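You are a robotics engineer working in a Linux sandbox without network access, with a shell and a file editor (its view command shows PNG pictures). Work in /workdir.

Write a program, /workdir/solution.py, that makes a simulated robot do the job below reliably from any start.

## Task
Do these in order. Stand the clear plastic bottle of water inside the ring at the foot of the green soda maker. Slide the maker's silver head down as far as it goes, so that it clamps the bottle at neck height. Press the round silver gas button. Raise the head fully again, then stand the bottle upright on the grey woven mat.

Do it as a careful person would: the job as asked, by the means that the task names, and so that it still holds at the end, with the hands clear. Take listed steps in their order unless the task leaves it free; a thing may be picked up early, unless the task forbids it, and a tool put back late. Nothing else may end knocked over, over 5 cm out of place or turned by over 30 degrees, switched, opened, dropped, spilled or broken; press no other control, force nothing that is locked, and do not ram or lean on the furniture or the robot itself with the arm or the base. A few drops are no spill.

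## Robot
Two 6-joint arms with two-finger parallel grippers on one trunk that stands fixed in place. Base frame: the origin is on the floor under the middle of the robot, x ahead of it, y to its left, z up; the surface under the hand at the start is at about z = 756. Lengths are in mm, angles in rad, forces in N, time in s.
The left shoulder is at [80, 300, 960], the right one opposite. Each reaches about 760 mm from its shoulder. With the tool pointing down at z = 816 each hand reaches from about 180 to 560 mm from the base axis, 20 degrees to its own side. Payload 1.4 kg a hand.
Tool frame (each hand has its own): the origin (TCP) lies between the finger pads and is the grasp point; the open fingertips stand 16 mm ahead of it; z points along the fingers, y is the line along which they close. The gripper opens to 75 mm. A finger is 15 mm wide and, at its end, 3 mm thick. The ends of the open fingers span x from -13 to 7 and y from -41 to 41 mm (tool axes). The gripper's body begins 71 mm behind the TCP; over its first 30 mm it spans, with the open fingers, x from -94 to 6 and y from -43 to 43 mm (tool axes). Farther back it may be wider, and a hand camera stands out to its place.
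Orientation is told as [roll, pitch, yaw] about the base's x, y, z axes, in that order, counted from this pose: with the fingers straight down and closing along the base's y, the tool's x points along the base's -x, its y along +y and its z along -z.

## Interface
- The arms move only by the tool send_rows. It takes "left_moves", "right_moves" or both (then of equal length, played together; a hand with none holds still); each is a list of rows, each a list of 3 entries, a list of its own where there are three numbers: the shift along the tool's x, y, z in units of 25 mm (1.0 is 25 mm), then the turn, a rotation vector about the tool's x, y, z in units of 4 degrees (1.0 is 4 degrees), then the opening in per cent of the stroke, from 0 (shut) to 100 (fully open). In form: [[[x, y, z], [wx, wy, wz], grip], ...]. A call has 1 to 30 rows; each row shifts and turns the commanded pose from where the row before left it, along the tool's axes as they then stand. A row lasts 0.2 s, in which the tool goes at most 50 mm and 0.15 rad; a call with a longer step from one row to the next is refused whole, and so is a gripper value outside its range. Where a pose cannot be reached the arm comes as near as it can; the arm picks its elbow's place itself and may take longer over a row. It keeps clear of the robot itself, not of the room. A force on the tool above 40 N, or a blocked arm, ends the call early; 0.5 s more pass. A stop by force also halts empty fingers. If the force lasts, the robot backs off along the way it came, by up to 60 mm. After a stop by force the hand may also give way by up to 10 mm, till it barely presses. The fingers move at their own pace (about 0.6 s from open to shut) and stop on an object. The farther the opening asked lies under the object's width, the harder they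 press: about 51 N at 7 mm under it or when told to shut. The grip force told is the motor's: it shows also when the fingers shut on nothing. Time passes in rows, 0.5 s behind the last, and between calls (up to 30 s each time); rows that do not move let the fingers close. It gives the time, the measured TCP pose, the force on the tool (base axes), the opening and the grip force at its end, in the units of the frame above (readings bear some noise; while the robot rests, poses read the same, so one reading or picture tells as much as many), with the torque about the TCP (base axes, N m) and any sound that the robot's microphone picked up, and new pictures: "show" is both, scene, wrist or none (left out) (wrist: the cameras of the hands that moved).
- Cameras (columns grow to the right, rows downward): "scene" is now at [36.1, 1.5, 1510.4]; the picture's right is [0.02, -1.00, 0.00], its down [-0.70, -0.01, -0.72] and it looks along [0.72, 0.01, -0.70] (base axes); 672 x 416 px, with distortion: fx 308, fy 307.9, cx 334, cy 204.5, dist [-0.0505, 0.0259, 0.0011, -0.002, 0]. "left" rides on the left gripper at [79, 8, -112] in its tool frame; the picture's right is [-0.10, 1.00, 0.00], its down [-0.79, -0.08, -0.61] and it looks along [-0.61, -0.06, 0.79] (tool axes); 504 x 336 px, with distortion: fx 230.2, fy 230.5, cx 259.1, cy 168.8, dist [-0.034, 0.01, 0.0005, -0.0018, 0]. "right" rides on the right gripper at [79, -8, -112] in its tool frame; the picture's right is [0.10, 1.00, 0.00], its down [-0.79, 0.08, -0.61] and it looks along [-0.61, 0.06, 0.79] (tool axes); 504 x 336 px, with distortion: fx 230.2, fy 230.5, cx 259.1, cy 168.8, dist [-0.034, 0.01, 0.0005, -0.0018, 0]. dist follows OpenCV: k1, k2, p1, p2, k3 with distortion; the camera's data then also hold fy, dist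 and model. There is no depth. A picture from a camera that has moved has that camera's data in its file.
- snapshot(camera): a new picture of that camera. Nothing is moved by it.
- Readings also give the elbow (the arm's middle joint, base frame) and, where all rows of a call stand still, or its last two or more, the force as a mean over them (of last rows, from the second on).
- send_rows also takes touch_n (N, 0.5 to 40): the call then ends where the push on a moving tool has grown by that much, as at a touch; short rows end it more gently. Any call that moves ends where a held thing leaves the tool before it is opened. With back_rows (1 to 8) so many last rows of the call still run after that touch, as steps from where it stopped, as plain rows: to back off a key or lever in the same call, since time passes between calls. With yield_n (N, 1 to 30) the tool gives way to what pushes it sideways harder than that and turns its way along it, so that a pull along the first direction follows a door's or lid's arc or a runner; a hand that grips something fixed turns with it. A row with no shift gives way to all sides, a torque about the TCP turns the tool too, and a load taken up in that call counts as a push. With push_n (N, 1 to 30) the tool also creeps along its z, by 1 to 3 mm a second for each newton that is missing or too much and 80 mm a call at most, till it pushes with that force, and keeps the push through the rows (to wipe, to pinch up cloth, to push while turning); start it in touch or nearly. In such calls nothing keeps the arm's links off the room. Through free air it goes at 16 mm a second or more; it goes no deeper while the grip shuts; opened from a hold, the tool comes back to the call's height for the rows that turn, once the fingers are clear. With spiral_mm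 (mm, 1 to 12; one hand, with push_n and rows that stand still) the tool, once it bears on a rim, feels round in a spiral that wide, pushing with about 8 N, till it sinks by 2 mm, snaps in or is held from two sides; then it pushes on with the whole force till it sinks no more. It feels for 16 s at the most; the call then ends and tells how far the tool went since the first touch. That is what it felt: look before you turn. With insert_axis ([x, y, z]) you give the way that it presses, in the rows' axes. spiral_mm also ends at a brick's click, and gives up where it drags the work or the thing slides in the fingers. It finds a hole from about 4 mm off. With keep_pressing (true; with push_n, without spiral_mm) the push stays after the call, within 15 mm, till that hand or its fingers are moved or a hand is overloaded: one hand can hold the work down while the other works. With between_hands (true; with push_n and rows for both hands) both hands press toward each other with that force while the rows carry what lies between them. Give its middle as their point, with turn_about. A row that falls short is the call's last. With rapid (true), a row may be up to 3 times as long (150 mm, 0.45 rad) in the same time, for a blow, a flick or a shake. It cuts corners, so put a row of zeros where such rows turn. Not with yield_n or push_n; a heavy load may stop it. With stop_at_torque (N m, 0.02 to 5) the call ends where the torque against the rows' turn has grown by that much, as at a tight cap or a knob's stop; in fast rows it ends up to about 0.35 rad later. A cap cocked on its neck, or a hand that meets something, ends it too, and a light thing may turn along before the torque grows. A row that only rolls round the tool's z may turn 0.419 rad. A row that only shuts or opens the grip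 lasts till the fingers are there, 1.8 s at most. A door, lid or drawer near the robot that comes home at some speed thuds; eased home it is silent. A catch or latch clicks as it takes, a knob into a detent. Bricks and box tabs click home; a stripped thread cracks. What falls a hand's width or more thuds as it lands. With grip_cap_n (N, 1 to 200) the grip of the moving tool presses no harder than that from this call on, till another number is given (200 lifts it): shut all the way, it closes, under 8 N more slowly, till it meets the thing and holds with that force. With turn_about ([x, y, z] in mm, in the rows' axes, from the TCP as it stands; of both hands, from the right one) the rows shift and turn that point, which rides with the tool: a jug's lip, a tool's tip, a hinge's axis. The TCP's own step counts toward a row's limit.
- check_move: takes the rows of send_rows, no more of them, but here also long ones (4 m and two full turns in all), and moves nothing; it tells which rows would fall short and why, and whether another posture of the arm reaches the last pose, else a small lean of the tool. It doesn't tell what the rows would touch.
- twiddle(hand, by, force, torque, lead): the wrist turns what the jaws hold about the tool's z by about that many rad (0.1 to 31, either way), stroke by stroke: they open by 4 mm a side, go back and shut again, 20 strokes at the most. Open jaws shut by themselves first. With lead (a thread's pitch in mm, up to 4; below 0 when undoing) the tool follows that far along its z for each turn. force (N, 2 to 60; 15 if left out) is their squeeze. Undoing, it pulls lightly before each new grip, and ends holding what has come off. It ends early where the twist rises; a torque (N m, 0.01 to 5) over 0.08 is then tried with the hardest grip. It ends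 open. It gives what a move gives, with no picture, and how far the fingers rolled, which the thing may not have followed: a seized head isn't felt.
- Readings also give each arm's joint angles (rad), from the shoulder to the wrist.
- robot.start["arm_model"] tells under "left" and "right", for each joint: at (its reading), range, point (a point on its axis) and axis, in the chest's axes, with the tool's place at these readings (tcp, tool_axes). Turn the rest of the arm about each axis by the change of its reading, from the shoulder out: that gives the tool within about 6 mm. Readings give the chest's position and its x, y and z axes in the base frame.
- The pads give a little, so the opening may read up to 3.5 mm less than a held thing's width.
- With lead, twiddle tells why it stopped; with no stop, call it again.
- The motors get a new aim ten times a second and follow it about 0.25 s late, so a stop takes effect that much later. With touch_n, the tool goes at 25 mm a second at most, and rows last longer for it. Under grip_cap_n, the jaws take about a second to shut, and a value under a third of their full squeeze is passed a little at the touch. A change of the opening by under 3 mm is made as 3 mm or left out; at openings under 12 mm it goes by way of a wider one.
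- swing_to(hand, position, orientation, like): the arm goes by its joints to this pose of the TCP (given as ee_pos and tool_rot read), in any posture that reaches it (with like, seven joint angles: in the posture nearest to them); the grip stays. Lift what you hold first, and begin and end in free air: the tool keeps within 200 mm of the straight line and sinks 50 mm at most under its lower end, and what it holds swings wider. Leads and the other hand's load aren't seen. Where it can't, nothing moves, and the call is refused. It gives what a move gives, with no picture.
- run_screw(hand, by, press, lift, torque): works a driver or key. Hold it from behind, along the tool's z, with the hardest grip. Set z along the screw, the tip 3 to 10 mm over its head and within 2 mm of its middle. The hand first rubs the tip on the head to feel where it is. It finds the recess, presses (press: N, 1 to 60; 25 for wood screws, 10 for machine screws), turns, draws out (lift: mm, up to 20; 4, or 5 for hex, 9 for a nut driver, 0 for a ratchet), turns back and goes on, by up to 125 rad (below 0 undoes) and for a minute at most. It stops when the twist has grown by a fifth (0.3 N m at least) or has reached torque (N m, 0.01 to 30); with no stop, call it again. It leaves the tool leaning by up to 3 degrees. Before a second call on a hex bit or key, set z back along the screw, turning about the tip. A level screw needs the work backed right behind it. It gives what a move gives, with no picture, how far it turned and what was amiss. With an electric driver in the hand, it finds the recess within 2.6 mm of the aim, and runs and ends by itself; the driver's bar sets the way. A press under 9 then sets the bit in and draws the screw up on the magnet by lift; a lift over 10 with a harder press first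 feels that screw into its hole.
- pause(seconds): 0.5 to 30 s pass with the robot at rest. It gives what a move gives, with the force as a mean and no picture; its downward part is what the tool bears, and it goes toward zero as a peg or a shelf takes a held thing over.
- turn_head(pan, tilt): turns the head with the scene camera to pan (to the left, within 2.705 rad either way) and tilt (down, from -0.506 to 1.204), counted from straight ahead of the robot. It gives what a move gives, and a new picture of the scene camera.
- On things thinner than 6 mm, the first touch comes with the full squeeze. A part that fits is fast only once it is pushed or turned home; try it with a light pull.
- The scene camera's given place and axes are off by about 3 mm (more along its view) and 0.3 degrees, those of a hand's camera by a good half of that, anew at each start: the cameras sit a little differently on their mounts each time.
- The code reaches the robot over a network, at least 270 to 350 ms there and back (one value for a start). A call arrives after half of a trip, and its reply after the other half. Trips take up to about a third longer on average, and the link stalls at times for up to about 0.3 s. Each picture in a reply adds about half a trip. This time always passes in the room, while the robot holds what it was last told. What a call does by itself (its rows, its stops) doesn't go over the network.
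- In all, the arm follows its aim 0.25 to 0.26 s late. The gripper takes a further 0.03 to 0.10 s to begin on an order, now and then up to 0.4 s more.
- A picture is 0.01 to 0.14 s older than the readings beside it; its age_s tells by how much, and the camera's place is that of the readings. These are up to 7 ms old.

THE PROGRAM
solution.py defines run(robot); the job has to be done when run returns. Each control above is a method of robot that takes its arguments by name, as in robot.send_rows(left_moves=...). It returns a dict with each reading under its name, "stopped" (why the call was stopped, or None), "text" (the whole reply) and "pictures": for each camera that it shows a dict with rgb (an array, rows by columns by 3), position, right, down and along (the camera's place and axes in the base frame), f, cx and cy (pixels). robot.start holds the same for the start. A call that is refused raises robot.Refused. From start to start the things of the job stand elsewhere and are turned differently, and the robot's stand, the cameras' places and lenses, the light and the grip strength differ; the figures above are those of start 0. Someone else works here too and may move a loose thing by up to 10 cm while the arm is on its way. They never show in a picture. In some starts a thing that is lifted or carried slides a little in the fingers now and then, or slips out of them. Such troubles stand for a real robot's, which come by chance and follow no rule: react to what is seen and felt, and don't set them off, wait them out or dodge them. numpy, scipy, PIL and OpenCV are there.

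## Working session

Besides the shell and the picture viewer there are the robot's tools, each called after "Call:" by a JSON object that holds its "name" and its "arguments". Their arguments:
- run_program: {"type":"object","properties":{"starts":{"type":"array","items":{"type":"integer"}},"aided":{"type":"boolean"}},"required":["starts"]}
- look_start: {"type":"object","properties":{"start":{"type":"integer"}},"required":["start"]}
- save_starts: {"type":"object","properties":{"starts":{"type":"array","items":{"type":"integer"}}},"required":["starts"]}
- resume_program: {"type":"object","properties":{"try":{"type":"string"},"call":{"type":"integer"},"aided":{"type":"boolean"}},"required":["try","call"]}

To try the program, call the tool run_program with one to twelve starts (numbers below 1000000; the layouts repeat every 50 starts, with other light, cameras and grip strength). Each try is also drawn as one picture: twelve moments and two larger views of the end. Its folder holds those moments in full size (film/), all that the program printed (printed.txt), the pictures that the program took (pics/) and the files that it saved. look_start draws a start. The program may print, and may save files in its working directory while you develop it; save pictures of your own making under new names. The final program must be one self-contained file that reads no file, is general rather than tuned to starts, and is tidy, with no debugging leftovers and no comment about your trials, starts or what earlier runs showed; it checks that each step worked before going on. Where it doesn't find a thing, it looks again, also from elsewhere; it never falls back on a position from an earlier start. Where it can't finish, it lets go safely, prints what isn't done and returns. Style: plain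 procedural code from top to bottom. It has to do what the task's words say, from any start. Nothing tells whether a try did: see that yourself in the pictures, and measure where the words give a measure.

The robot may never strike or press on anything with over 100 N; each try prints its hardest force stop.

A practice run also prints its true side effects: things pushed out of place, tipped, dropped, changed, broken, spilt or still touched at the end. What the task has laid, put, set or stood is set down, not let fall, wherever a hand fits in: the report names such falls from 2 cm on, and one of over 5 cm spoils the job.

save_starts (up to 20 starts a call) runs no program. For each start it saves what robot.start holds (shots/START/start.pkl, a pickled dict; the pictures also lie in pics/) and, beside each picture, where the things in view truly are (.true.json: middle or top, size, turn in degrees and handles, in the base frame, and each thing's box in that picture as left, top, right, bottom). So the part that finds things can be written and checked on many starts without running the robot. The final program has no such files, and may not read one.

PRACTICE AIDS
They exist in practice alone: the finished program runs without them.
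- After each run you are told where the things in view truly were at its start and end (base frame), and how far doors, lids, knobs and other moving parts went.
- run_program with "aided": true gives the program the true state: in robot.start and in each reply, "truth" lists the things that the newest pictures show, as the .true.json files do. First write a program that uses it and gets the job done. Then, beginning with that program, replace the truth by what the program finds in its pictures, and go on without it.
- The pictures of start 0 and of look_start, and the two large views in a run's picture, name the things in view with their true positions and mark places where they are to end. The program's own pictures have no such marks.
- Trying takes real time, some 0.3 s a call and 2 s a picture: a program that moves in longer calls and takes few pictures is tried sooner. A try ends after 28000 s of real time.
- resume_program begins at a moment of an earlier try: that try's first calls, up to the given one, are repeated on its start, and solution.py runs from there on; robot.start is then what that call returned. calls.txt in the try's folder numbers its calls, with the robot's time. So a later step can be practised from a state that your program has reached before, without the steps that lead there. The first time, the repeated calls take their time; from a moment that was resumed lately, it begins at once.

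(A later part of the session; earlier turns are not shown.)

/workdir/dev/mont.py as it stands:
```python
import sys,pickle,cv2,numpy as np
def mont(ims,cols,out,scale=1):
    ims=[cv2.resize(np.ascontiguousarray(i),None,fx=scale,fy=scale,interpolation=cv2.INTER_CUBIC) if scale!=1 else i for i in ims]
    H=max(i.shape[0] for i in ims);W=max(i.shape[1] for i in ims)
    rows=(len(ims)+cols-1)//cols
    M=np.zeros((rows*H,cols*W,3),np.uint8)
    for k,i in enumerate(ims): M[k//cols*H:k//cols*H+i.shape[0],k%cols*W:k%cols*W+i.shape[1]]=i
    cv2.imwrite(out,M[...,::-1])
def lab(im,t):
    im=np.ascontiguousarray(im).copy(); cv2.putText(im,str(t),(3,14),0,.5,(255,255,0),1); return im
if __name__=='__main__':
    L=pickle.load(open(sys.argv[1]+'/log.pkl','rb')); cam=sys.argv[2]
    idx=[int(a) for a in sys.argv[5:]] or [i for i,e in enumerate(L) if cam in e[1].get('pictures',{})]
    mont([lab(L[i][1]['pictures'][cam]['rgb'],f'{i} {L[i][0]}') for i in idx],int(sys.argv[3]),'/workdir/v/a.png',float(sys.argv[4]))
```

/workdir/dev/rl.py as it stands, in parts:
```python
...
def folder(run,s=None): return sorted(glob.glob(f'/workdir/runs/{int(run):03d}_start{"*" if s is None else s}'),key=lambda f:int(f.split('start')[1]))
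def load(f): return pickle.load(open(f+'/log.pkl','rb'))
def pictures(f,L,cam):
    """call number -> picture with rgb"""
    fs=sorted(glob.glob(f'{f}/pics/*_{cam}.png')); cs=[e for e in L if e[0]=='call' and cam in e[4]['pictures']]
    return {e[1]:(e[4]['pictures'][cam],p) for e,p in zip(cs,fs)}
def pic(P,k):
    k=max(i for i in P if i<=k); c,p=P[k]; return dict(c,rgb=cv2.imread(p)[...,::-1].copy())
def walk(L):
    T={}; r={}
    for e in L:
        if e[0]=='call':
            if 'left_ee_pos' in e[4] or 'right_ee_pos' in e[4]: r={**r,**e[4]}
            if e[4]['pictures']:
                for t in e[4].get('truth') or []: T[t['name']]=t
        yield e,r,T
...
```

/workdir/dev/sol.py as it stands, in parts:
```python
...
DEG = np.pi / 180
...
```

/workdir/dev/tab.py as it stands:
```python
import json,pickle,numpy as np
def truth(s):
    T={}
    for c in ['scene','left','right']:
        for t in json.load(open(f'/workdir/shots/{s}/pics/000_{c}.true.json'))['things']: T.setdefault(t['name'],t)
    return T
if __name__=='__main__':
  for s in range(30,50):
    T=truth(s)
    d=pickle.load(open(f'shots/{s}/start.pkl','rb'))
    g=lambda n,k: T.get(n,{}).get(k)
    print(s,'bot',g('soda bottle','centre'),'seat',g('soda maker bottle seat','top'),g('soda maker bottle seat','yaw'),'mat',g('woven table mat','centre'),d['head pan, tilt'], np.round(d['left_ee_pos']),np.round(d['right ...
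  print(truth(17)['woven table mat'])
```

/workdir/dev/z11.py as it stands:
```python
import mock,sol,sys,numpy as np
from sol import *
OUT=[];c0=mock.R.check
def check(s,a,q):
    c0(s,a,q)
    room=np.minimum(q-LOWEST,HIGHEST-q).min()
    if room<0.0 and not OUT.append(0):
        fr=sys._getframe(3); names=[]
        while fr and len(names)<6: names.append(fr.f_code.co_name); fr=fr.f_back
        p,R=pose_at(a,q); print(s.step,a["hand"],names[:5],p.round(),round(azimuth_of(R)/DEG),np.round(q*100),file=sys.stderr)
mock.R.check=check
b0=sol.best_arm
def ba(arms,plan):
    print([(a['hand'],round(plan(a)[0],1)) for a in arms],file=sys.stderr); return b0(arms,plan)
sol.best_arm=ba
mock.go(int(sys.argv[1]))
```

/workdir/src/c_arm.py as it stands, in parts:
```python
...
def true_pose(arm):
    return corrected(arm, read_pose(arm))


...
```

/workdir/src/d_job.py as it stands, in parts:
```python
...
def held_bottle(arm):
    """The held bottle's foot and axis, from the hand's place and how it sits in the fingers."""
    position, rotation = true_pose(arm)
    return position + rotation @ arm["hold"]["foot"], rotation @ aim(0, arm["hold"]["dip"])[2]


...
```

View /workdir/v/a.png

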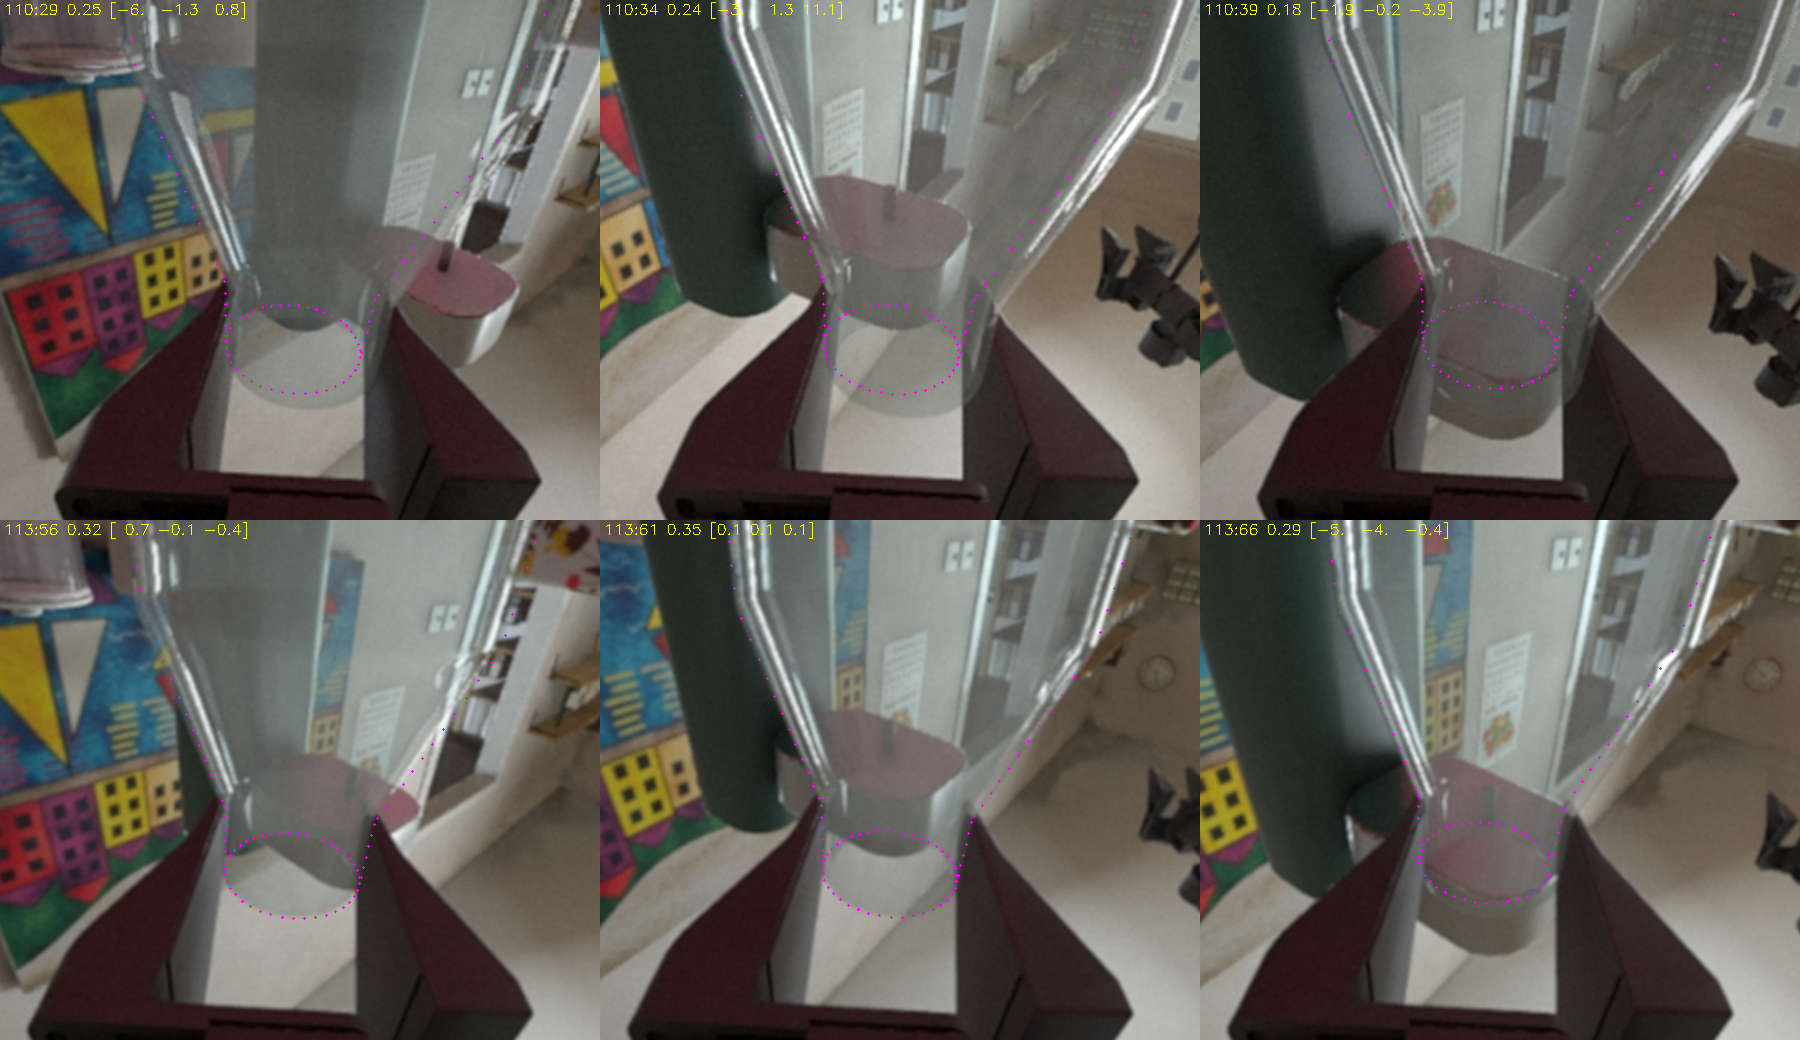

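```bash
cd /workdir; python dev/rl.py 26 110 play,sight,taken,hold 12 52 | cut -c1-170; cat > dev/z14.py <<'E'
import sys; sys.path.insert(0,'/workdir/dev')
from rl import *
for run in sys.argv[1:]:
  for f in folder(run):
    o=[]
    for e,r,T in walk(load(f)):
        if e[0]=='note' and e[2] in('taken','hold'): h=e[3]['hand']; o.append(('|' if e[2]=='taken' else '')+'%.1f'%r[h+'_width']+('(%.0fN)'%r[h+'_grasp_force'] if e[2]=='taken' else ''))
    print(f[-12:],*o)
E
python dev/z14.py 21 23 26
```

```text
12 26s play R [ 415. -109. 1125.] dp [0.7 0.8 4.1] dR [ 0.2 -0.4  0.1] ld0.0 F [1.1, 0.4, 1.7] w 75.0 
13 26s sight R [ 395. -105. 1138.] sh [-19.   4.  13.] tn [-0.8 -4.1 -1.3] score=0.44 bscore=0
14 28s play R [ 415. -110. 1121.] dp [ 1.2  0.4 -0.3] dR [ 0.1  0.1 -0.1] ld0.0 F [-3.0, 0.1, -2.6] w 75.0 
15 28s sight R [ 417. -115. 1121.] sh [-17.  -2.  13.] tn [-0.5 -3.7 -0.2] score=0.47 bscore=0
16 31s play R [ 417. -115. 1121.] dp [ 1.3  0.3 -0.2] dR [ 0.1  0.1 -0.1] ld0.0 F [-2.4, -0.7, -1.3] w 75.0 
17 33s play R [ 414. -262. 1113.] dp [ 0.9  0.3 -2. ] dR [-0.   0.3  0.5] ld0.0 F [-2.9, 1.3, 0.0] w 75.0 
19 36s play R [ 412. -262.  966.] dp [-0.6 -0.5 -1.4] dR [-0.   0.3  0.5] ld0.0 F [0.3, 0.2, 2.9] w 75.0 
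20 36s sight R [ 413. -267.  955.] sh [-16.  -6.   2.] tn [-1.  -5.5  0.2] score=0.27 bscore=0.23
22 40s play R [ 448. -229.  969.] dp [ 1.  -0.7  1.2] dR [-0.1 -0.3 -0.3] ld0.0 F [0.7, -1.6, -1.9] w 75.0 
23 40s sight R [ 448. -233.  968.] sh [-17. -10.   2.] tn [-0.5 -5.1  0.3] score=0.25 bscore=0.22
24 43s play R [ 462. -213.  968.] dp [-0.2 -0.4  0.8] dR [-0.4 -0.2  0.1] ld0.0 F [-4.0, 0.2, 1.3] w 75.0 
25 44s play R [ 464. -213.  965.] dp [ 1.  -0.9 -2.3] dR [0.3 0.4 0.5] ld0.0 F [-0.3, -1.5, 0.6] w 42.0 
26 44s taken R [ 464. -213.  965.]
27 47s play R [ 463. -214.  986.] dp [ 0.4 -0.9 -0.6] dR [0.2 0.2 0.5] ld6.2 F [0.9, 0.7, -6.9] w 42.0 
29 47s hold R [ 463. -214.  986.] slid=[-6.  -1.3  0.8] turned=[ 0.  -0.2  0. ] score=0.25
31 53s play R [ 445. -148.  987.] dp [-0.3  0.2  0.6] dR [-0.   0.2 -0.2] ld6.2 F [-6.2, -1.4, -2.9] w 41.1 
32 55s play R [ 440. -160. 1008.] dp [ 0.4  0.1 -0.2] dR [-0.1  0.1  0.3] ld6.2 F [2.9, 1.5, -4.8] w 41.1 
33 55s sight R [ 439. -156. 1013.] sh [-18.  -6.   7.] tn [-0.1 -4.5  0.3] score=0.33 bscore=0
34 55s hold R [ 439. -156. 1013.] slid=[-3.   1.3 11.1] turned=[0.4 0.6 0. ] score=0.24
35 58s play R [ 439. -159. 1007.] dp [-0.8  0.4 -1.1] dR [0.1 0.1 0.4] ld6.2 F [1.0, 0.8, -4.0] w 41.1 
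37 61s play R [ 471.  -89. 1008.] dp [-0.9  0.1 -0.3] dR [-0.2  0.3  0.3] ld6.2 F [-7.1, -2.4, -3.1] w 41.1 
38 61s sight R [ 471.  -88. 1014.] sh [-18.  -5.  13.] tn [-1.2 -2.9 -0.8] score=0.28 bscore=0
39 61s hold R [ 471.  -88. 1014.] slid=[-1.9 -0.2 -3.9] turned=[-1.3  2.5  0. ] score=0.18
40 64s play R [ 472.  -89. 1008.] dp [-0.1  0.6  0.3] dR [0.  0.5 0.3] ld6.2 F [-1.3, 0.8, -3.1] w 41.1 
42 67s play R [ 494.  -38. 1009.] dp [-2.4  0.3  1. ] dR [-0.3  0.2  0.3] ld6.2 F [-5.0, -2.8, -5.2] w 41.1 
43 68s play R [ 496.  -39. 1008.] dp [ 0.2 -0.5 -0.4] dR [-0.2 -0.1 -0.1] ld6.2 F [-4.7, -1.4, -4.9] w 41.1 
45 70s play R [ 496.  -37. 1007.] dp [ 0.  -1.  -1.5] dR [-0.3  0.3  0.2] ld6.2 F [-2.9, -1.4, -4.4] w 41.1 
47 72s play R [ 496.  -35. 1007.] dp [ 0.2 -0.2 -1.2] dR [-0.3  0.2  0.1] ld6.2 F [-0.4, -1.2, -5.6] w 41.1 
49 75s play R [ 496.  -34. 1006.] dp [ 1.3 -0.2 12.1] dR [-0.5 -1.4 -1.3] ld6.2 F [-0.6, -0.7, -0.8] w 41.1 
50 77s play R [ 494.  -34. 1004.] dp [ 0.1 -0.2 14.2] dR [-0.4 -1.8 -1.5] ld0.0 F [-1.5, -0.1, 6.8] w 41.1 
52 80s play R [ 490.  -35. 1008.] dp [ 1.   0.3 -0.2] dR [ 0.2 -0.3 -0.5] ld6.2 F [5.7, 1.0, -7.6] w 41.1 
/021_start51 |42.9(51N) 42.9 42.9 42.9 |43.7(52N) 43.7 43.7 43.7
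/021_start52 |42.5(57N) 42.5 42.2 42.2 |43.0(57N) 43.0 43.0 43.0
/021_start54 |43.7(55N) 43.7 43.7 43.7 |43.5(55N) 43.5 43.5 43.5
/021_start55 |43.3(53N) 43.3 43.3 43.3 |42.9(53N) 42.9 42.9 42.9
/021_start56 |42.8(60N) 42.8 42.8 42.6 |42.8(60N) 42.6 |43.7(60N) 43.4
/021_start57 |43.5(60N) 43.5 43.5 43.5 |43.7(60N) 43.7 43.7 43.5
/021_start58 |42.4(56N) 42.3 42.3 42.3 |43.3(56N) |43.3(56N) 43.3 43.3 43.3
/021_start59 |43.5(54N) 43.5 43.5 43.5 |42.9(54N) 42.9 42.9 42.9
/021_start60 |42.9(58N) 42.9 42.9 42.9 |42.9(58N) 42.9 42.9 42.9
/021_start61 |42.3(57N) 42.3 42.3 42.3 |43.2(57N)
/021_start62 |42.2(58N) 42.2 42.2 42.2 |43.9(58N) 43.9 43.6 43.2
/021_start82
/023_start56 |42.8(60N) 42.8 42.8 42.8 |43.1(60N) |43.1(60N) 43.1 42.3 42.3
/023_start61 |42.6(57N) 42.3 42.3 42.3 |43.8(57N) 43.8 43.8 43.8
/023_start67 |43.7(56N) 43.7 43.7
/023_start71 |43.7(50N) 43.7 43.7 43.7 |43.3(50N) 43.3 43.3 43.3
/023_start82 |43.1(54N) 43.1 42.9 42.9 |43.1(54N) 42.9 42.9 42.9
/023_start85 |42.9(54N) 42.9 42.9 42.9 |44.0(54N) |43.8(54N) 43.8 43.8 43.8
/023_start90 |43.2(52N) 43.2 43.2 43.2 |43.5(52N) 43.5 43.5 43.5
/023_start92 |43.1(60N) 43.1 43.1 43.1 |43.5(60N) 43.5 43.5 43.5
/023_start93 |43.2(50N) 43.2 43.2 43.2 |42.8(50N) 42.8 42.8 42.8
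/023_start95 |43.9(58N) 43.9 43.9 43.9 |44.1(58N) 44.1 44.1 44.0
/023_start98 |43.0(58N) 43.0 43.0 43.0 |43.7(59N) 43.7 43.7 43.7
023_start103 |43.5(51N) 43.5 43.5 43.5 |43.9(51N) 43.7 43.7 43.7
026_start104 |43.4(55N) 43.4 43.4 43.4 |43.7(55N) 43.7 43.7 43.7
026_start105 |43.7(53N) 43.7 43.7 43.7 |42.9(54N) 42.9 42.9 42.9
026_start106 |42.9(60N) 42.9 42.9 42.9 |43.3(60N) 43.3 43.3 43.3
026_start107 |43.0(60N) 43.0 42.7 42.7 |43.8(60N) 43.8 43.8 43.0
026_start108 |43.1(56N) |43.1(56N) 43.1 43.1 43.1 |42.8(56N) 42.8 42.8 42.8
026_start109 |43.8(54N) 43.8 43.8 43.8 |43.8(54N) 43.8 43.8 43.8
026_start110 |42.0(58N) 42.0 41.1 41.1 |43.8(58N) 43.8 43.8 43.8
026_start111 |42.9(57N) 42.9 42.9 42.6 |42.9(57N) 42.9 42.9 42.9
026_start112 |43.5(58N) 43.5 43.5 43.5 |43.5(58N) 43.5 43.5 43.5
026_start113 |42.8(58N) 42.8 |43.5(58N) 43.5 43.5 43.5 |43.2(58N) 43.2 |43.8(58N) 43.8 43.5 43.5
026_start114 |43.0(56N) 43.0 43.0 43.0 |43.5(56N) 43.5 43.5 43.5
026_start115 |43.7(57N) 43.7 43.2 43.2
```

```bash
cd /workdir; cat dev/z4.py; cd dev; python z4.py 21; python z4.py 23
```

```text
import rl,sol,numpy as np,sys,glob
from sol import DEG
np.set_printoptions(precision=1,suppress=True,linewidth=220)
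for run in sys.argv[1:]:
  for f in rl.folder(run):
    o=[]; step=0
    for e,r,T in rl.walk(rl.load(f)):
        if e[0]!='note': continue
        if e[2]=='step': o.append('|')
        if e[2] in('hold','ring','taken','down') and e[3]['hold'] and 'soda bottle' in T:
            a=dict(e[3],reply=r); foot,ax=sol.held_bottle(a); b=T['soda bottle']
            o.append(f"{a['hand'][0] if e[2]=='taken' else ''}{e[2][0].upper()}{'' if a['load'] or e[2]!='ring' else 'd'}{foot[2]-b['foot_top_z'][0]:+.0f}")
    print(f[-11:],' '.join(o[:34]))
021_start51 | | rT-0 H+0 H+3 R+2 H+3 R+6 R+6 R+7 R+7 Rd+8 R+7 R+7 R+7 R+6 Rd+7 | | | | rT+0 H+2 H-4 H+1 | | |
021_start52 | | rT-2 H-5 H+3 R+4 H+5 R+4 R+4 Rd+7 | | | | lT-1 H-0 H-6 H-4 D-2
021_start54 | | rT-1 H-4 H+3 R+3 H+2 R+1 R+1 Rd+4 | | | | rT-1 H-1 H-2 H+3 D+4
021_start55 | | rT-1 H-5 H+6 R+8 H+5 R+4 R+4 R+4 R+4 R+4 Rd+6 | | | | lT-0 H+0 H-7 H+0 D-0
021_start56 | | rT-0 H-3 H+5 R+6 H+5 R+5 R+5 Rd+7 | rT-3 H-1 R-2 R-3 R-4 R-3 Rd-1 R-2 R-3 R-2 R-3 Rd-1 R-1 R-2 R-3 R-4 Rd-2 | rT-0 H+0 R-0 R+0 R+0
021_start57 | | rT-0 H-1 H-0 R+1 H-0 R+2 R+3 R+2 R+3 R+3 Rd+5 | | | | lT-0 H+0 H-4 H-1 D+1
021_start58 | | rT-1 H-3 H+7 R+7 H+7 R+9 R+9 R+8 R+9 R+9 Rd+11 | | | | rT+1 | lT-0 H+1 H-10 H-6 D-5
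021_start59 | | rT-1 H-2 H+5 R+6 H+4 R+5 R+7 R+6 Rd+8 R+7 R+5 R+7 Rd+8 | | | | lT-4 H-4 H-5 H-8 D-5
021_start60 | | rT-2 H-5 H+2 R+0 H+3 R+3 R+3 Rd+6 | | | | lT-1 H-0 H-5 H-4 D-2
021_start61 | | rT-1 H-4 H+4 R+4 H+6 R+6 R+7 R+8 R+9 R+10 R+9 Rd+11 R+10 R+10 Rd+9 | | | | lT+0 | | |
021_start62 | | rT-2 H-3 H-3 R-3 H+6 R+8 R+10 R+10 Rd+12 R+10 R+9 Rd+12 | | | | lT-0 H-0 H-2 H-5 D-2
021_start82 | | | | |
023_start56 | | rT-1 H-4 H+4 R+5 H+2 R+1 R+1 Rd+4 | | | | rT+0 | lT-3 H-2 H+0 H+4 D+5
023_start61 | | rT+0 H+0 H+4 R+5 H+7 R+8 R+10 R+9 R+10 R+10 Rd+12 R+11 Rd+10 R+10 R+10 R+10 R+10 Rd+11 | | | | lT-2 H-1 H-7 H-3 D-3
023_start67 | | lT-1 H-2 H+19 R+18 | | | |
023_start71 | | rT-0 H-3 H+7 R+9 H+9 R+10 R+12 Rd+14 R+12 R+11 Rd+13 R+12 R+11 Rd+13 | | | | lT-1 H+1 H-6 H-7 D-6
023_start82 | | rT-0 H-3 H+13 R+14 H+12 R+14 R+14 R+13 Rd+16 R+13 R+14 Rd+16 | | | | lT-0 H-0 H-6 H-5 D-3
023_start85 | | rT-1 H-4 H+7 R+6 H+7 R+7 R+8 R+7 R+7 R+8 Rd+9 | | | | lT-2 | lT-0 H+1 H-7 H-0 D-1
023_start90 | | rT-0 H-2 H+5 R+3 H+2 R+1 R+2 Rd+5 | | | | lT-1 H-0 H-4 H-3 D-1
023_start92 | | rT-0 H-3 H+10 R+9 H+11 R+13 R+14 R+14 R+14 R+14 Rd+17 R+14 R+14 Rd+16 R+13 R+14 R+14 Rd+15 | | | | lT-1 H-1 H-5 H-6 D-3
023_start93 | | rT-0 H-2 H+4 R+4 H+1 R+1 R+3 R+2 Rd+4 | | | | lT+0 H+1 H-5 H-5 D-3
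023_start95 | | rT+0 H-1 H+1 R+4 R+4 H+5 R+5 R+8 R+7 Rd+9 R+7 R+7 R+7 Rd+8 | | | | lT-1 H+0 H-6 H-5 D-2
023_start98 | | rT-0 H-4 H+3 R+3 H+1 R+1 R+1 Rd+2 | | | | | lT-2 H-1 H-6 H-6 D-4
23_start103 | | rT-0 H-1 H+4 R+4 H+1 R+2 R+3 R+3 Rd+4 | | | | lT-0 H+0 H-4 H-4 D-2
```

```bash
cd /workdir; cat > dev/z15.py <<'E'
import sys; sys.path.insert(0,'/workdir/dev')
from rl import *
X=[]
for run in (21,23):
  for f in folder(run):
    if f.endswith('67'): continue
    t=None; faces=[]
    for e,r,T in walk(load(f)):
        if e[0]!='note': continue
        if e[2]=='sight' and t is None: faces.append(e[3]['shift'][2])
        if e[2]=='taken': t=dict(e[3],reply=r)
        if e[2]=='ring' and not e[3]['load']: break
        if e[2]=='ring':
            a=dict(e[3],reply=r); foot,ax=sol.held_bottle(a); b=T['soda bottle']
            centre=b['centre'][2]-112.5*np.cos(b['tilt']*DEG)
            old=dict(a,shift=t['shift'],turn=t['turn'])
            last=(foot[2]-centre,sol.held_bottle(old)[0][2]-centre,a['shift'][2]-t['shift'][2],t['shift'][2]-faces[0],b['tilt'],np.arccos(ax[2])/DEG,np.arccos(sol.held_bottle(old)[1][2])/DEG,np.arccos(e[4]['axis'][2])/DEG,b['foot_top_z'][0]-777,b['foot_top_z'][1],sol.true_pose(a)[0][2],t['hold']['dip']/DEG)
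    if t: print(f[-11:],np.array(last)); X.append(last)
X=np.array(X); print('err err_old dshift take-face tilt believed believed_old seen clear top tcp dip'); print(X.mean(0),X.std(0))
E
python dev/z15.py
```

```text
021_start51 [   1.9    0.9    1.3   -1.     4.     4.1    4.9    4.6    9.  1019.  1003.7   -0.2]
021_start52 [   0.6   -4.4    5.1   -9.4    4.     3.3    3.8    4.1   13.  1022.  1005.3   -2.2]
021_start54 [  -2.3   -4.2    1.8   -3.6    4.     3.4    3.3    4.1   13.  1022.  1002.2   -2.1]
021_start55 [  -0.6   -4.2    3.7   -8.3    4.     4.5    4.6    3.8   13.  1023.  1003.6    0.2]
021_start56 [   0.9   -4.8    6.    -8.     4.     3.4    3.9    4.6   12.  1021.  1006.9   -1.8]
021_start57 [  -0.9    1.2   -1.6    1.     4.     4.2    5.4    4.1   12.  1022.  1002.9   -0. ]
021_start58 [   3.    -6.3   10.3   -7.1    7.     5.     6.4    7.3    8.  1020.  1007.6    2.1]
021_start59 [   1.5   -1.5    3.3   -2.7    5.     4.1    5.1    4.4   10.  1020.  1002.9   -0.2]
021_start60 [   0.7   -2.4    3.    -3.5    4.     2.5    2.3    3.9   13.  1021.  1004.6   -3.9]
021_start61 [   6.1    1.7    4.4   -6.6    3.     5.4    5.4    4.     8.  1016.  1003.7    2.1]
021_start62 [   5.4   -1.7    7.7   -3.7    4.     3.5    5.4    4.5    7.  1017.  1004.5   -1.9]
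023_start56 [  -1.8   -3.     1.4   -3.3    4.     3.3    3.6    3.9   15.  1023.  1003.7   -2.1]
023_start61 [   6.4    1.2    5.4   -6.5    3.     4.7    4.9    3.7    7.  1015.  1004.5    0. ]
023_start71 [   3.9    0.4    6.1    0.4    9.     6.5    9.8    8.8    6.  1022.  1002.8    4.3]
023_start82 [   5.8    2.5    3.8   -5.2    8.     6.6    7.4    8.1    4.  1019.  1002.9    4.1]
023_start85 [   2.6   -3.2    5.9   -6.4    5.     4.1    4.3    5.3    8.  1019.  1001.4    0. ]
023_start90 [  -0.8   -0.8    0.1   -2.3    4.     3.5    3.9    3.9   14.  1021.  1003.2   -2.1]
023_start92 [   6.9   -2.2    9.4   -4.5    9.     8.4    9.1    8.8    4.  1018.  1002.8    8.1]
023_start93 [  -2.9   -3.3    0.3   -0.6    5.     4.4    4.3    4.7   14.  1025.  1002.    -0.2]
023_start95 [   1.8    3.2   -0.5    0.3    6.     7.3    9.1    6.3   11.  1022.  1002.1    6.1]
023_start98 [  -1.9   -4.8    2.1   -3.8    4.     3.5    1.2    3.7   16.  1023.  1002.9   -1.7]
23_start103 [  -0.5    0.1    0.2    0.9    5.     4.4    6.     4.5   13.  1021.  1003.4    0. ]
err err_old dshift take-face tilt believed believed_old seen clear top tcp dip
[   1.6   -1.6    3.6   -3.8    5.     4.6    5.2    5.1   10.5 1020.5 1003.6    0.4] [3.  2.6 3.1 3.1 1.7 1.4 2.1 1.6 3.4 2.4 1.5 2.9]
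```

```bash
cd /workdir; cat > dev/z16.py <<'E'
import sys; sys.path.insert(0,'/workdir/dev')
from rl import *
for run in sys.argv[1:]:
  for f in folder(run):
    o=[]; m=[]
    for e,r,T in walk(load(f)):
        if e[0]!='note': continue
        if e[2]=='maker': m.append(e[4]['maker']['seat'][:2])
        if e[2]=='step' and any(w in e[4]['name'] for w in('slide','press','raise')): o.append('|')
        if e[2]=='push': o.append('%d:%.0f%s%s'%(e[4]['force'],e[4]['gone'],'c'*e[4]['clicked'],'b'*bool(e[4]['stop'])))
    if m: print(f[-12:],m[0].round(),(m[-1]-m[0]).round(),*o)
E
python dev/z16.py 21 23 26
```

```text
/021_start51 [ 505. -119.] [ 2. -0.] | 12:26 12:51c | 8:1c | 18:6 21:28 21:49c
/021_start52 [505. -70.] [ 1. -2.] | 12:1 15:37 15:57c | 8:-0c | 18:0 21:16 21:38 21:56c
/021_start54 [ 513. -115.] [-2. -1.] | 12:2 15:3 18:35c | 8:3c | 18:-1 21:-0 24:25 24:50c
/021_start55 [514. -73.] [ 1. -1.] | 12:1 15:1 18:2 21:2 24:36c | 8:1c | 18:0 21:0 24:0 27:0 30:22 30:45c
/021_start56 [507. -74.] [-5.  9.] | 12:3 15:38 15:58c | 12:1 | 12:2 | 12:-0 15:-0 18:-0 21:-0 24:0 27:-0 30:-2b 33:0b 36:2b
/021_start57 [515. -65.] [-3. -2.] | 12:26 12:50c | 8:1c | 18:5 21:29 21:54c
/021_start58 [514. -18.] [-3.  8.] | 12:-5 15:-6 18:30c | 8:-1c | 18:2 21:2 24:20 24:43c
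/021_start59 [573. -69.] [-1.  2.] | 12:0 15:-0 18:1 21:38c | 8:2c | 18:4 21:5 24:6 27:26 27:52 27:61c
/021_start60 [508. -17.] [-1.  0.] | 12:34 12:56c | 8:2c | 18:11 21:38c
/021_start61 [ 562. -122.] [4. 5.] | 12:33c | 8:-0c | 18:24 18:52c
/021_start62 [564. -68.] [-2. -1.] | 12:-3 15:-4 18:-3 21:38c | 8:-1c | 18:2 21:2 24:2 27:5 30:19b 33:58cb
/021_start82 [505. -69.] [-1.  0.]
/023_start56 [514. -73.] [-5.  8.] | 12:-0 15:30 15:55c | 15:-1c | 18:2 21:18 21:42 21:57c
/023_start61 [ 564. -123.] [-1. 10.] | 12:32 12:57c | 15:1c | 18:22 18:49c
/023_start67 [422. 312.] [ 0. -4.]
/023_start71 [518. -73.] [ 1. -0.] | 12:34c | 15:-0c | 18:21 18:45c
/023_start82 [503. -70.] [-0. -1.] | 12:37c | 15:-1 18:-2 21:-1 24:-1 27:-9b 30:1cb | 18:21 18:47c
/023_start85 [509. -66.] [-6. -1.] | 12:-3 15:-3 18:-1 21:32c | 15:-0c | 18:2 21:2 24:3 27:25 27:48 27:59c
/023_start90 [557. -18.] [-1. -0.] | 12:-0 15:-1 18:0 21:22 21:54c | 15:2c | 18:2 21:2 24:3 27:3b 30:23b 30:31b 33:44b 36:60cb
/023_start92 [511. -20.] [ 1. -1.] | 12:-5 15:-6 18:29 18:50c | 15:1c | 18:1 21:1 24:3 27:30 27:53c
/023_start93 [516. -69.] [-0. -0.] | 12:-4 15:-4 18:29 18:51c | 15:0c | 18:2 21:2 24:17 27:40c
/023_start95 [ 516. -119.] [0. 0.] | 12:-2 15:-2 18:-2 21:27 21:53c | 15:-1 18:-1 21:-1 24:-1 27:-1 30:-4b 33:5cb | 18:5 21:6 24:6 27:7 30:20 33:43c
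/023_start98 [511. -68.] [-0.  0.] | 12:-1 15:-0 18:-0 21:-0 24:33 24:55c | 15:4c | | 18:2 21:2 24:2 27:3 30:19 30:41 30:58c
023_start103 [554. -14.] [-0. -1.] | 12:1 15:1 18:1 21:2 24:46c | 15:4c | 18:3 21:4 24:4 27:4 30:4b 33:26b 33:44b 33:52b 36:60cb
026_start104 [ 517. -122.] [ 1. -0.] | 12:-0 15:26 15:52c | | 18:4 21:27 21:51c
026_start105 [514. -70.] [-0.  0.] | 12:35c | | 18:23 18:48c
026_start106 [517. -74.] [ 0. -1.] | 12:4 15:4 18:37 18:59c | | 18:-0 21:0 24:1 27:26 27:50c
026_start107 [514. -71.] [ 1. -0.] | 12:-1 15:-1 18:-1 21:-1 24:33c | | 18:2 21:2 24:3 27:3 30:4 33:25 33:49c
026_start108 [508. -18.] [ 0. -0.] | 12:37c | | 18:24 18:51c
026_start109 [558. -70.] [0. 0.] | 12:33 12:50c | | 18:7 21:35c
026_start110 [506. -18.] [-1. -1.] | 12:-3 15:-3 18:-3 21:-3 24:29c | | 18:-1 21:-1 24:-1 27:-1 30:6b 33:32c
026_start111 [ 569. -119.] [ 0. -0.] | 12:28 12:53c | | 18:1 21:22 21:49c
026_start112 [567. -65.] [ 0. -0.] | 12:36c | | 18:25 18:51c
026_start113 [514. -71.] [-1.  6.] | 12:35c | | 18:26 18:51c
026_start114 [516. -17.] [ 0. -0.] | 12:-7 15:27 15:48c | | 18:4 21:8 24:35 24:56c
026_start115 [558. -65.] [1. 0.] | 12:-1 15:-0 18:32 18:55c | | | | |
```

```bash
cd /workdir; ls runs/023_start67/pics | grep scene | head -12; python - <<'E'
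import sys; sys.path.insert(0,'/workdir/dev')
from rl import *
from mont import mont,lab
f=folder(23,67)[0]; L=load(f); P=pictures(f,L,'scene')
ks=sorted(P)[:6]; print(ks)
mont([lab(pic(P,k)['rgb'],k) for k in ks],3,'/workdir/v/a.png')
E
cd dev; python z11.py 17; python mock.py 17 0 9
```

```text
000_scene.json
000_scene.png
009_scene.json
009_scene.png
010_scene.json
010_scene.png
011_scene.json
011_scene.png
012_scene.json
012_scene.png
020_scene.json
020_scene.png
[0, 7, 8, 9, 10, 16]
17 [412. 313.] 123c 41p 249s R5.2 L0.0/-15/12 L0.0/0/12 L1.8/-15/3 H0/-46/-1 L7.0 in113 press:-lag=-80 bottl:head=1 bottl:q=-108 bottl:told=0 
17 [412. 313.] 123c 41p 249s R5.2 L0.0/-15/12 L0.0/0/12 L1.8/-15/3 H0/-46/-1 L7.0 in113 press:-lag=-80 bottl:head=1 bottl:q=-108 bottl:told=0 
0 [512. -70.] 134c 42p 265s R1.2 R0.0/60/12 R0.0/45/12 R2.8/65/-3 H1/-55/35 L1.8 in153 press:-lag=-89 raise:col=17 
9 [562. -70.] 134c 42p 265s R1.6 R0.0/60/12 R0.8/35/10 R4.1/60/-5 H1/-55/35 L2.3 in155 press:-lag=-102 [('right', np.float64(5.2)), ('left', np.float64(5.5))]
[('right', np.float64(17.8)), ('left', np.float64(0.0))]
[('right', np.float64(35.9)), ('left', np.float64(0.0))]
[('right', np.float64(27.3)), ('left', np.float64(1.8))]
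[('right', np.float64(39.7)), ('left', np.float64(7.0))]
bottle_onto_mat left ['follow', 'move', 'bear', 'hover_before_ring', 'lift_out'] [ 284.  360. 1004.] -20 [ 105.  -75.  306.  -89. -140.  -15.]
bottle_onto_mat left ['follow', 'move', 'bear', 'hover_before_ring', 'lift_out'] [ 276.  362. 1004.] -20 [ 112.  -71.  308. -105. -146.  -24.]
bottle_onto_mat left ['follow', 'move', 'bear', 'hover_before_ring', 'lift_out'] [ 268.  365. 1004.] -20 [ 118.  -41.  313. -172. -152.  -57.]
bottle_onto_mat left ['follow', 'move', 'bear', 'hover_before_ring', 'lift_out'] [ 260.  368. 1004.] -20 [ 125.   21.  273.  259. -154. -232.]
bottle_onto_mat left ['follow', 'move', 'bear', 'hover_before_ring', 'lift_out'] [ 252.  371. 1004.] -20 [ 131.   11.  261.  227. -148. -286.]
bottle_onto_mat left ['follow', 'move', 'bear', 'hover_before_ring', 'lift_out'] [ 284.  360. 1004.] -20 [ 105.  -75.  306.  -89. -140.  -15.]
bottle_onto_mat left ['follow', 'move', 'bear', 'hover_before_ring', 'lift_out'] [ 276.  362. 1004.] -20 [ 112.  -71.  308. -105. -146.  -24.]
bottle_onto_mat left ['follow', 'move', 'bear', 'hover_before_ring', 'lift_out'] [ 268.  365. 1004.] -20 [ 118.  -41.  313. -172. -152.  -57.]
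bottle_onto_mat left ['follow', 'move', 'bear', 'hover_before_ring', 'lift_out'] [ 260.  368. 1004.] -20 [ 125.   21.  273.  259. -154. -232.]
bottle_onto_mat left ['follow', 'move', 'bear', 'hover_before_ring', 'lift_out'] [ 252.  371. 1004.] -20 [ 131.   11.  261.  227. -148. -286.]
bottle_onto_mat left ['follow', 'move', 'bear', 'hover_before_ring', 'lift_out'] [ 257.  369. 1000.] -20 [ 126.    4.  257.  211. -153.  314.]
bottle_onto_mat left ['follow', 'move', 'bear', 'hover_before_ring', 'lift_out'] [262. 368. 995.] -20 [ 121.  -66.  270.   71. -154.  118.]
bottle_onto_mat left ['follow', 'move', 'bear', 'hover_before_ring', 'lift_out'] [ 257.  369. 1000.] -20 [ 126.    4.  257.  211. -153.  314.]
bottle_onto_mat left ['follow', 'move', 'bear', 'hover_before_ring', 'lift_out'] [262. 368. 995.] -20 [ 121.  -66.  270.   71. -154.  118.]
```

View /workdir/v/a.png

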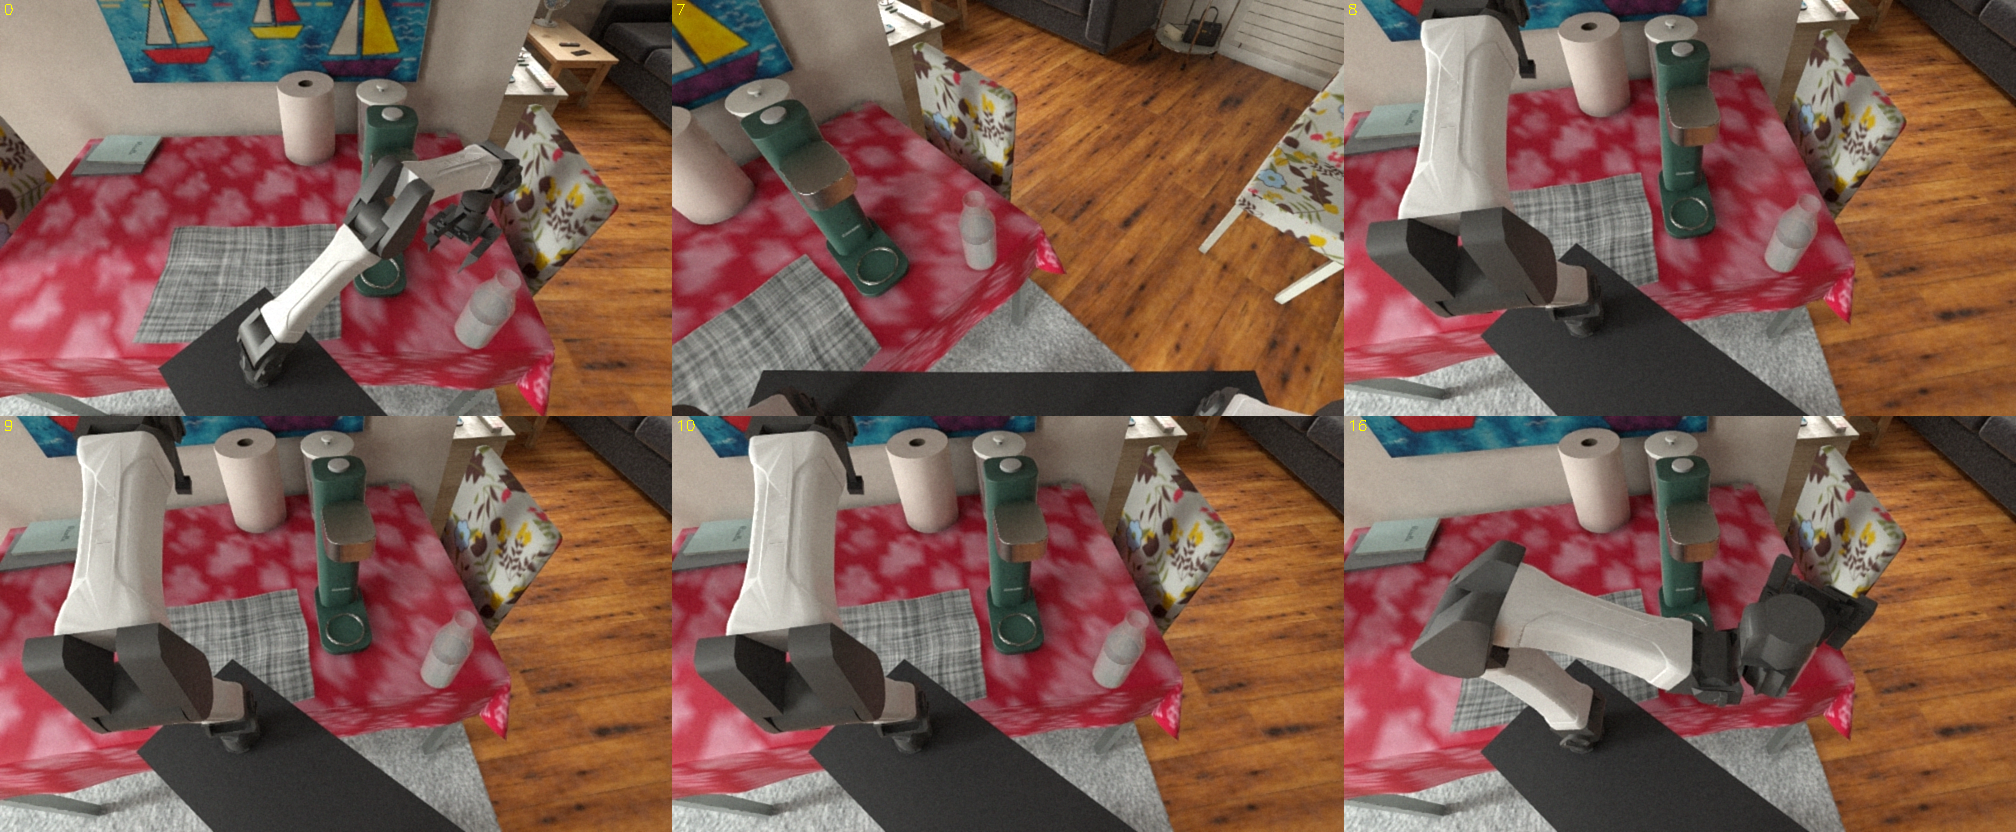

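```bash
cd /workdir; python - <<'E'
import sys; sys.path.insert(0,'/workdir/dev')
from rl import *
f=folder(23,67)[0]; L=load(f); P=pictures(f,L,'scene')
def ray(p,u,v):
    K=np.array([[p['f'],0,p['cx']],[0,p['fy'],p['cy']],[0,0,1]]); x,y=cv2.undistortPoints(np.array([[[u,v]]],float),K,np.array(p['dist']))[0,0]
    return np.array(p['right'])*x+np.array(p['down'])*y+p['along']
for k,pts in ((0,[(256,376),(268,288),(159,368)]),(7,[(90,371),(585,371)]),(8,[(238,325),(233,243),(138,338)])):
    p=pic(P,k); print(k,p['position'])
    for u,v in pts:
        d=ray(p,u,v); print((u,v),[ (p['position']+d*(z-p['position'][2])/d[2]).round() for z in (870,900,930)])
E
```

```text
0 [  10.5   57.1 1507.4]
(256, 376) [array([ 49., 291., 870.]), array([ 47., 280., 900.]), array([ 45., 269., 930.])]
(268, 288) [array([171., 417., 870.]), array([163., 400., 900.]), array([156., 383., 930.])]
(159, 368) [array([-68., 424., 870.]), array([-64., 406., 900.]), array([-61., 389., 930.])]
7 [  29.6    0.  1500.1]
(90, 371) [array([164., 420., 870.]), array([157., 400., 900.]), array([151., 380., 930.])]
(585, 371) [array([ 162., -436.,  870.]), array([ 156., -415.,  900.]), array([ 149., -395.,  930.])]
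8 [  12.6   43.1 1496.4]
(238, 325) [array([ 54., 290., 870.]), array([ 52., 278., 900.]), array([ 50., 266., 930.])]
(233, 243) [array([168., 421., 870.]), array([160., 403., 900.]), array([153., 384., 930.])]
(138, 338) [array([-70., 417., 870.]), array([-66., 399., 900.]), array([-62., 381., 930.])]
```

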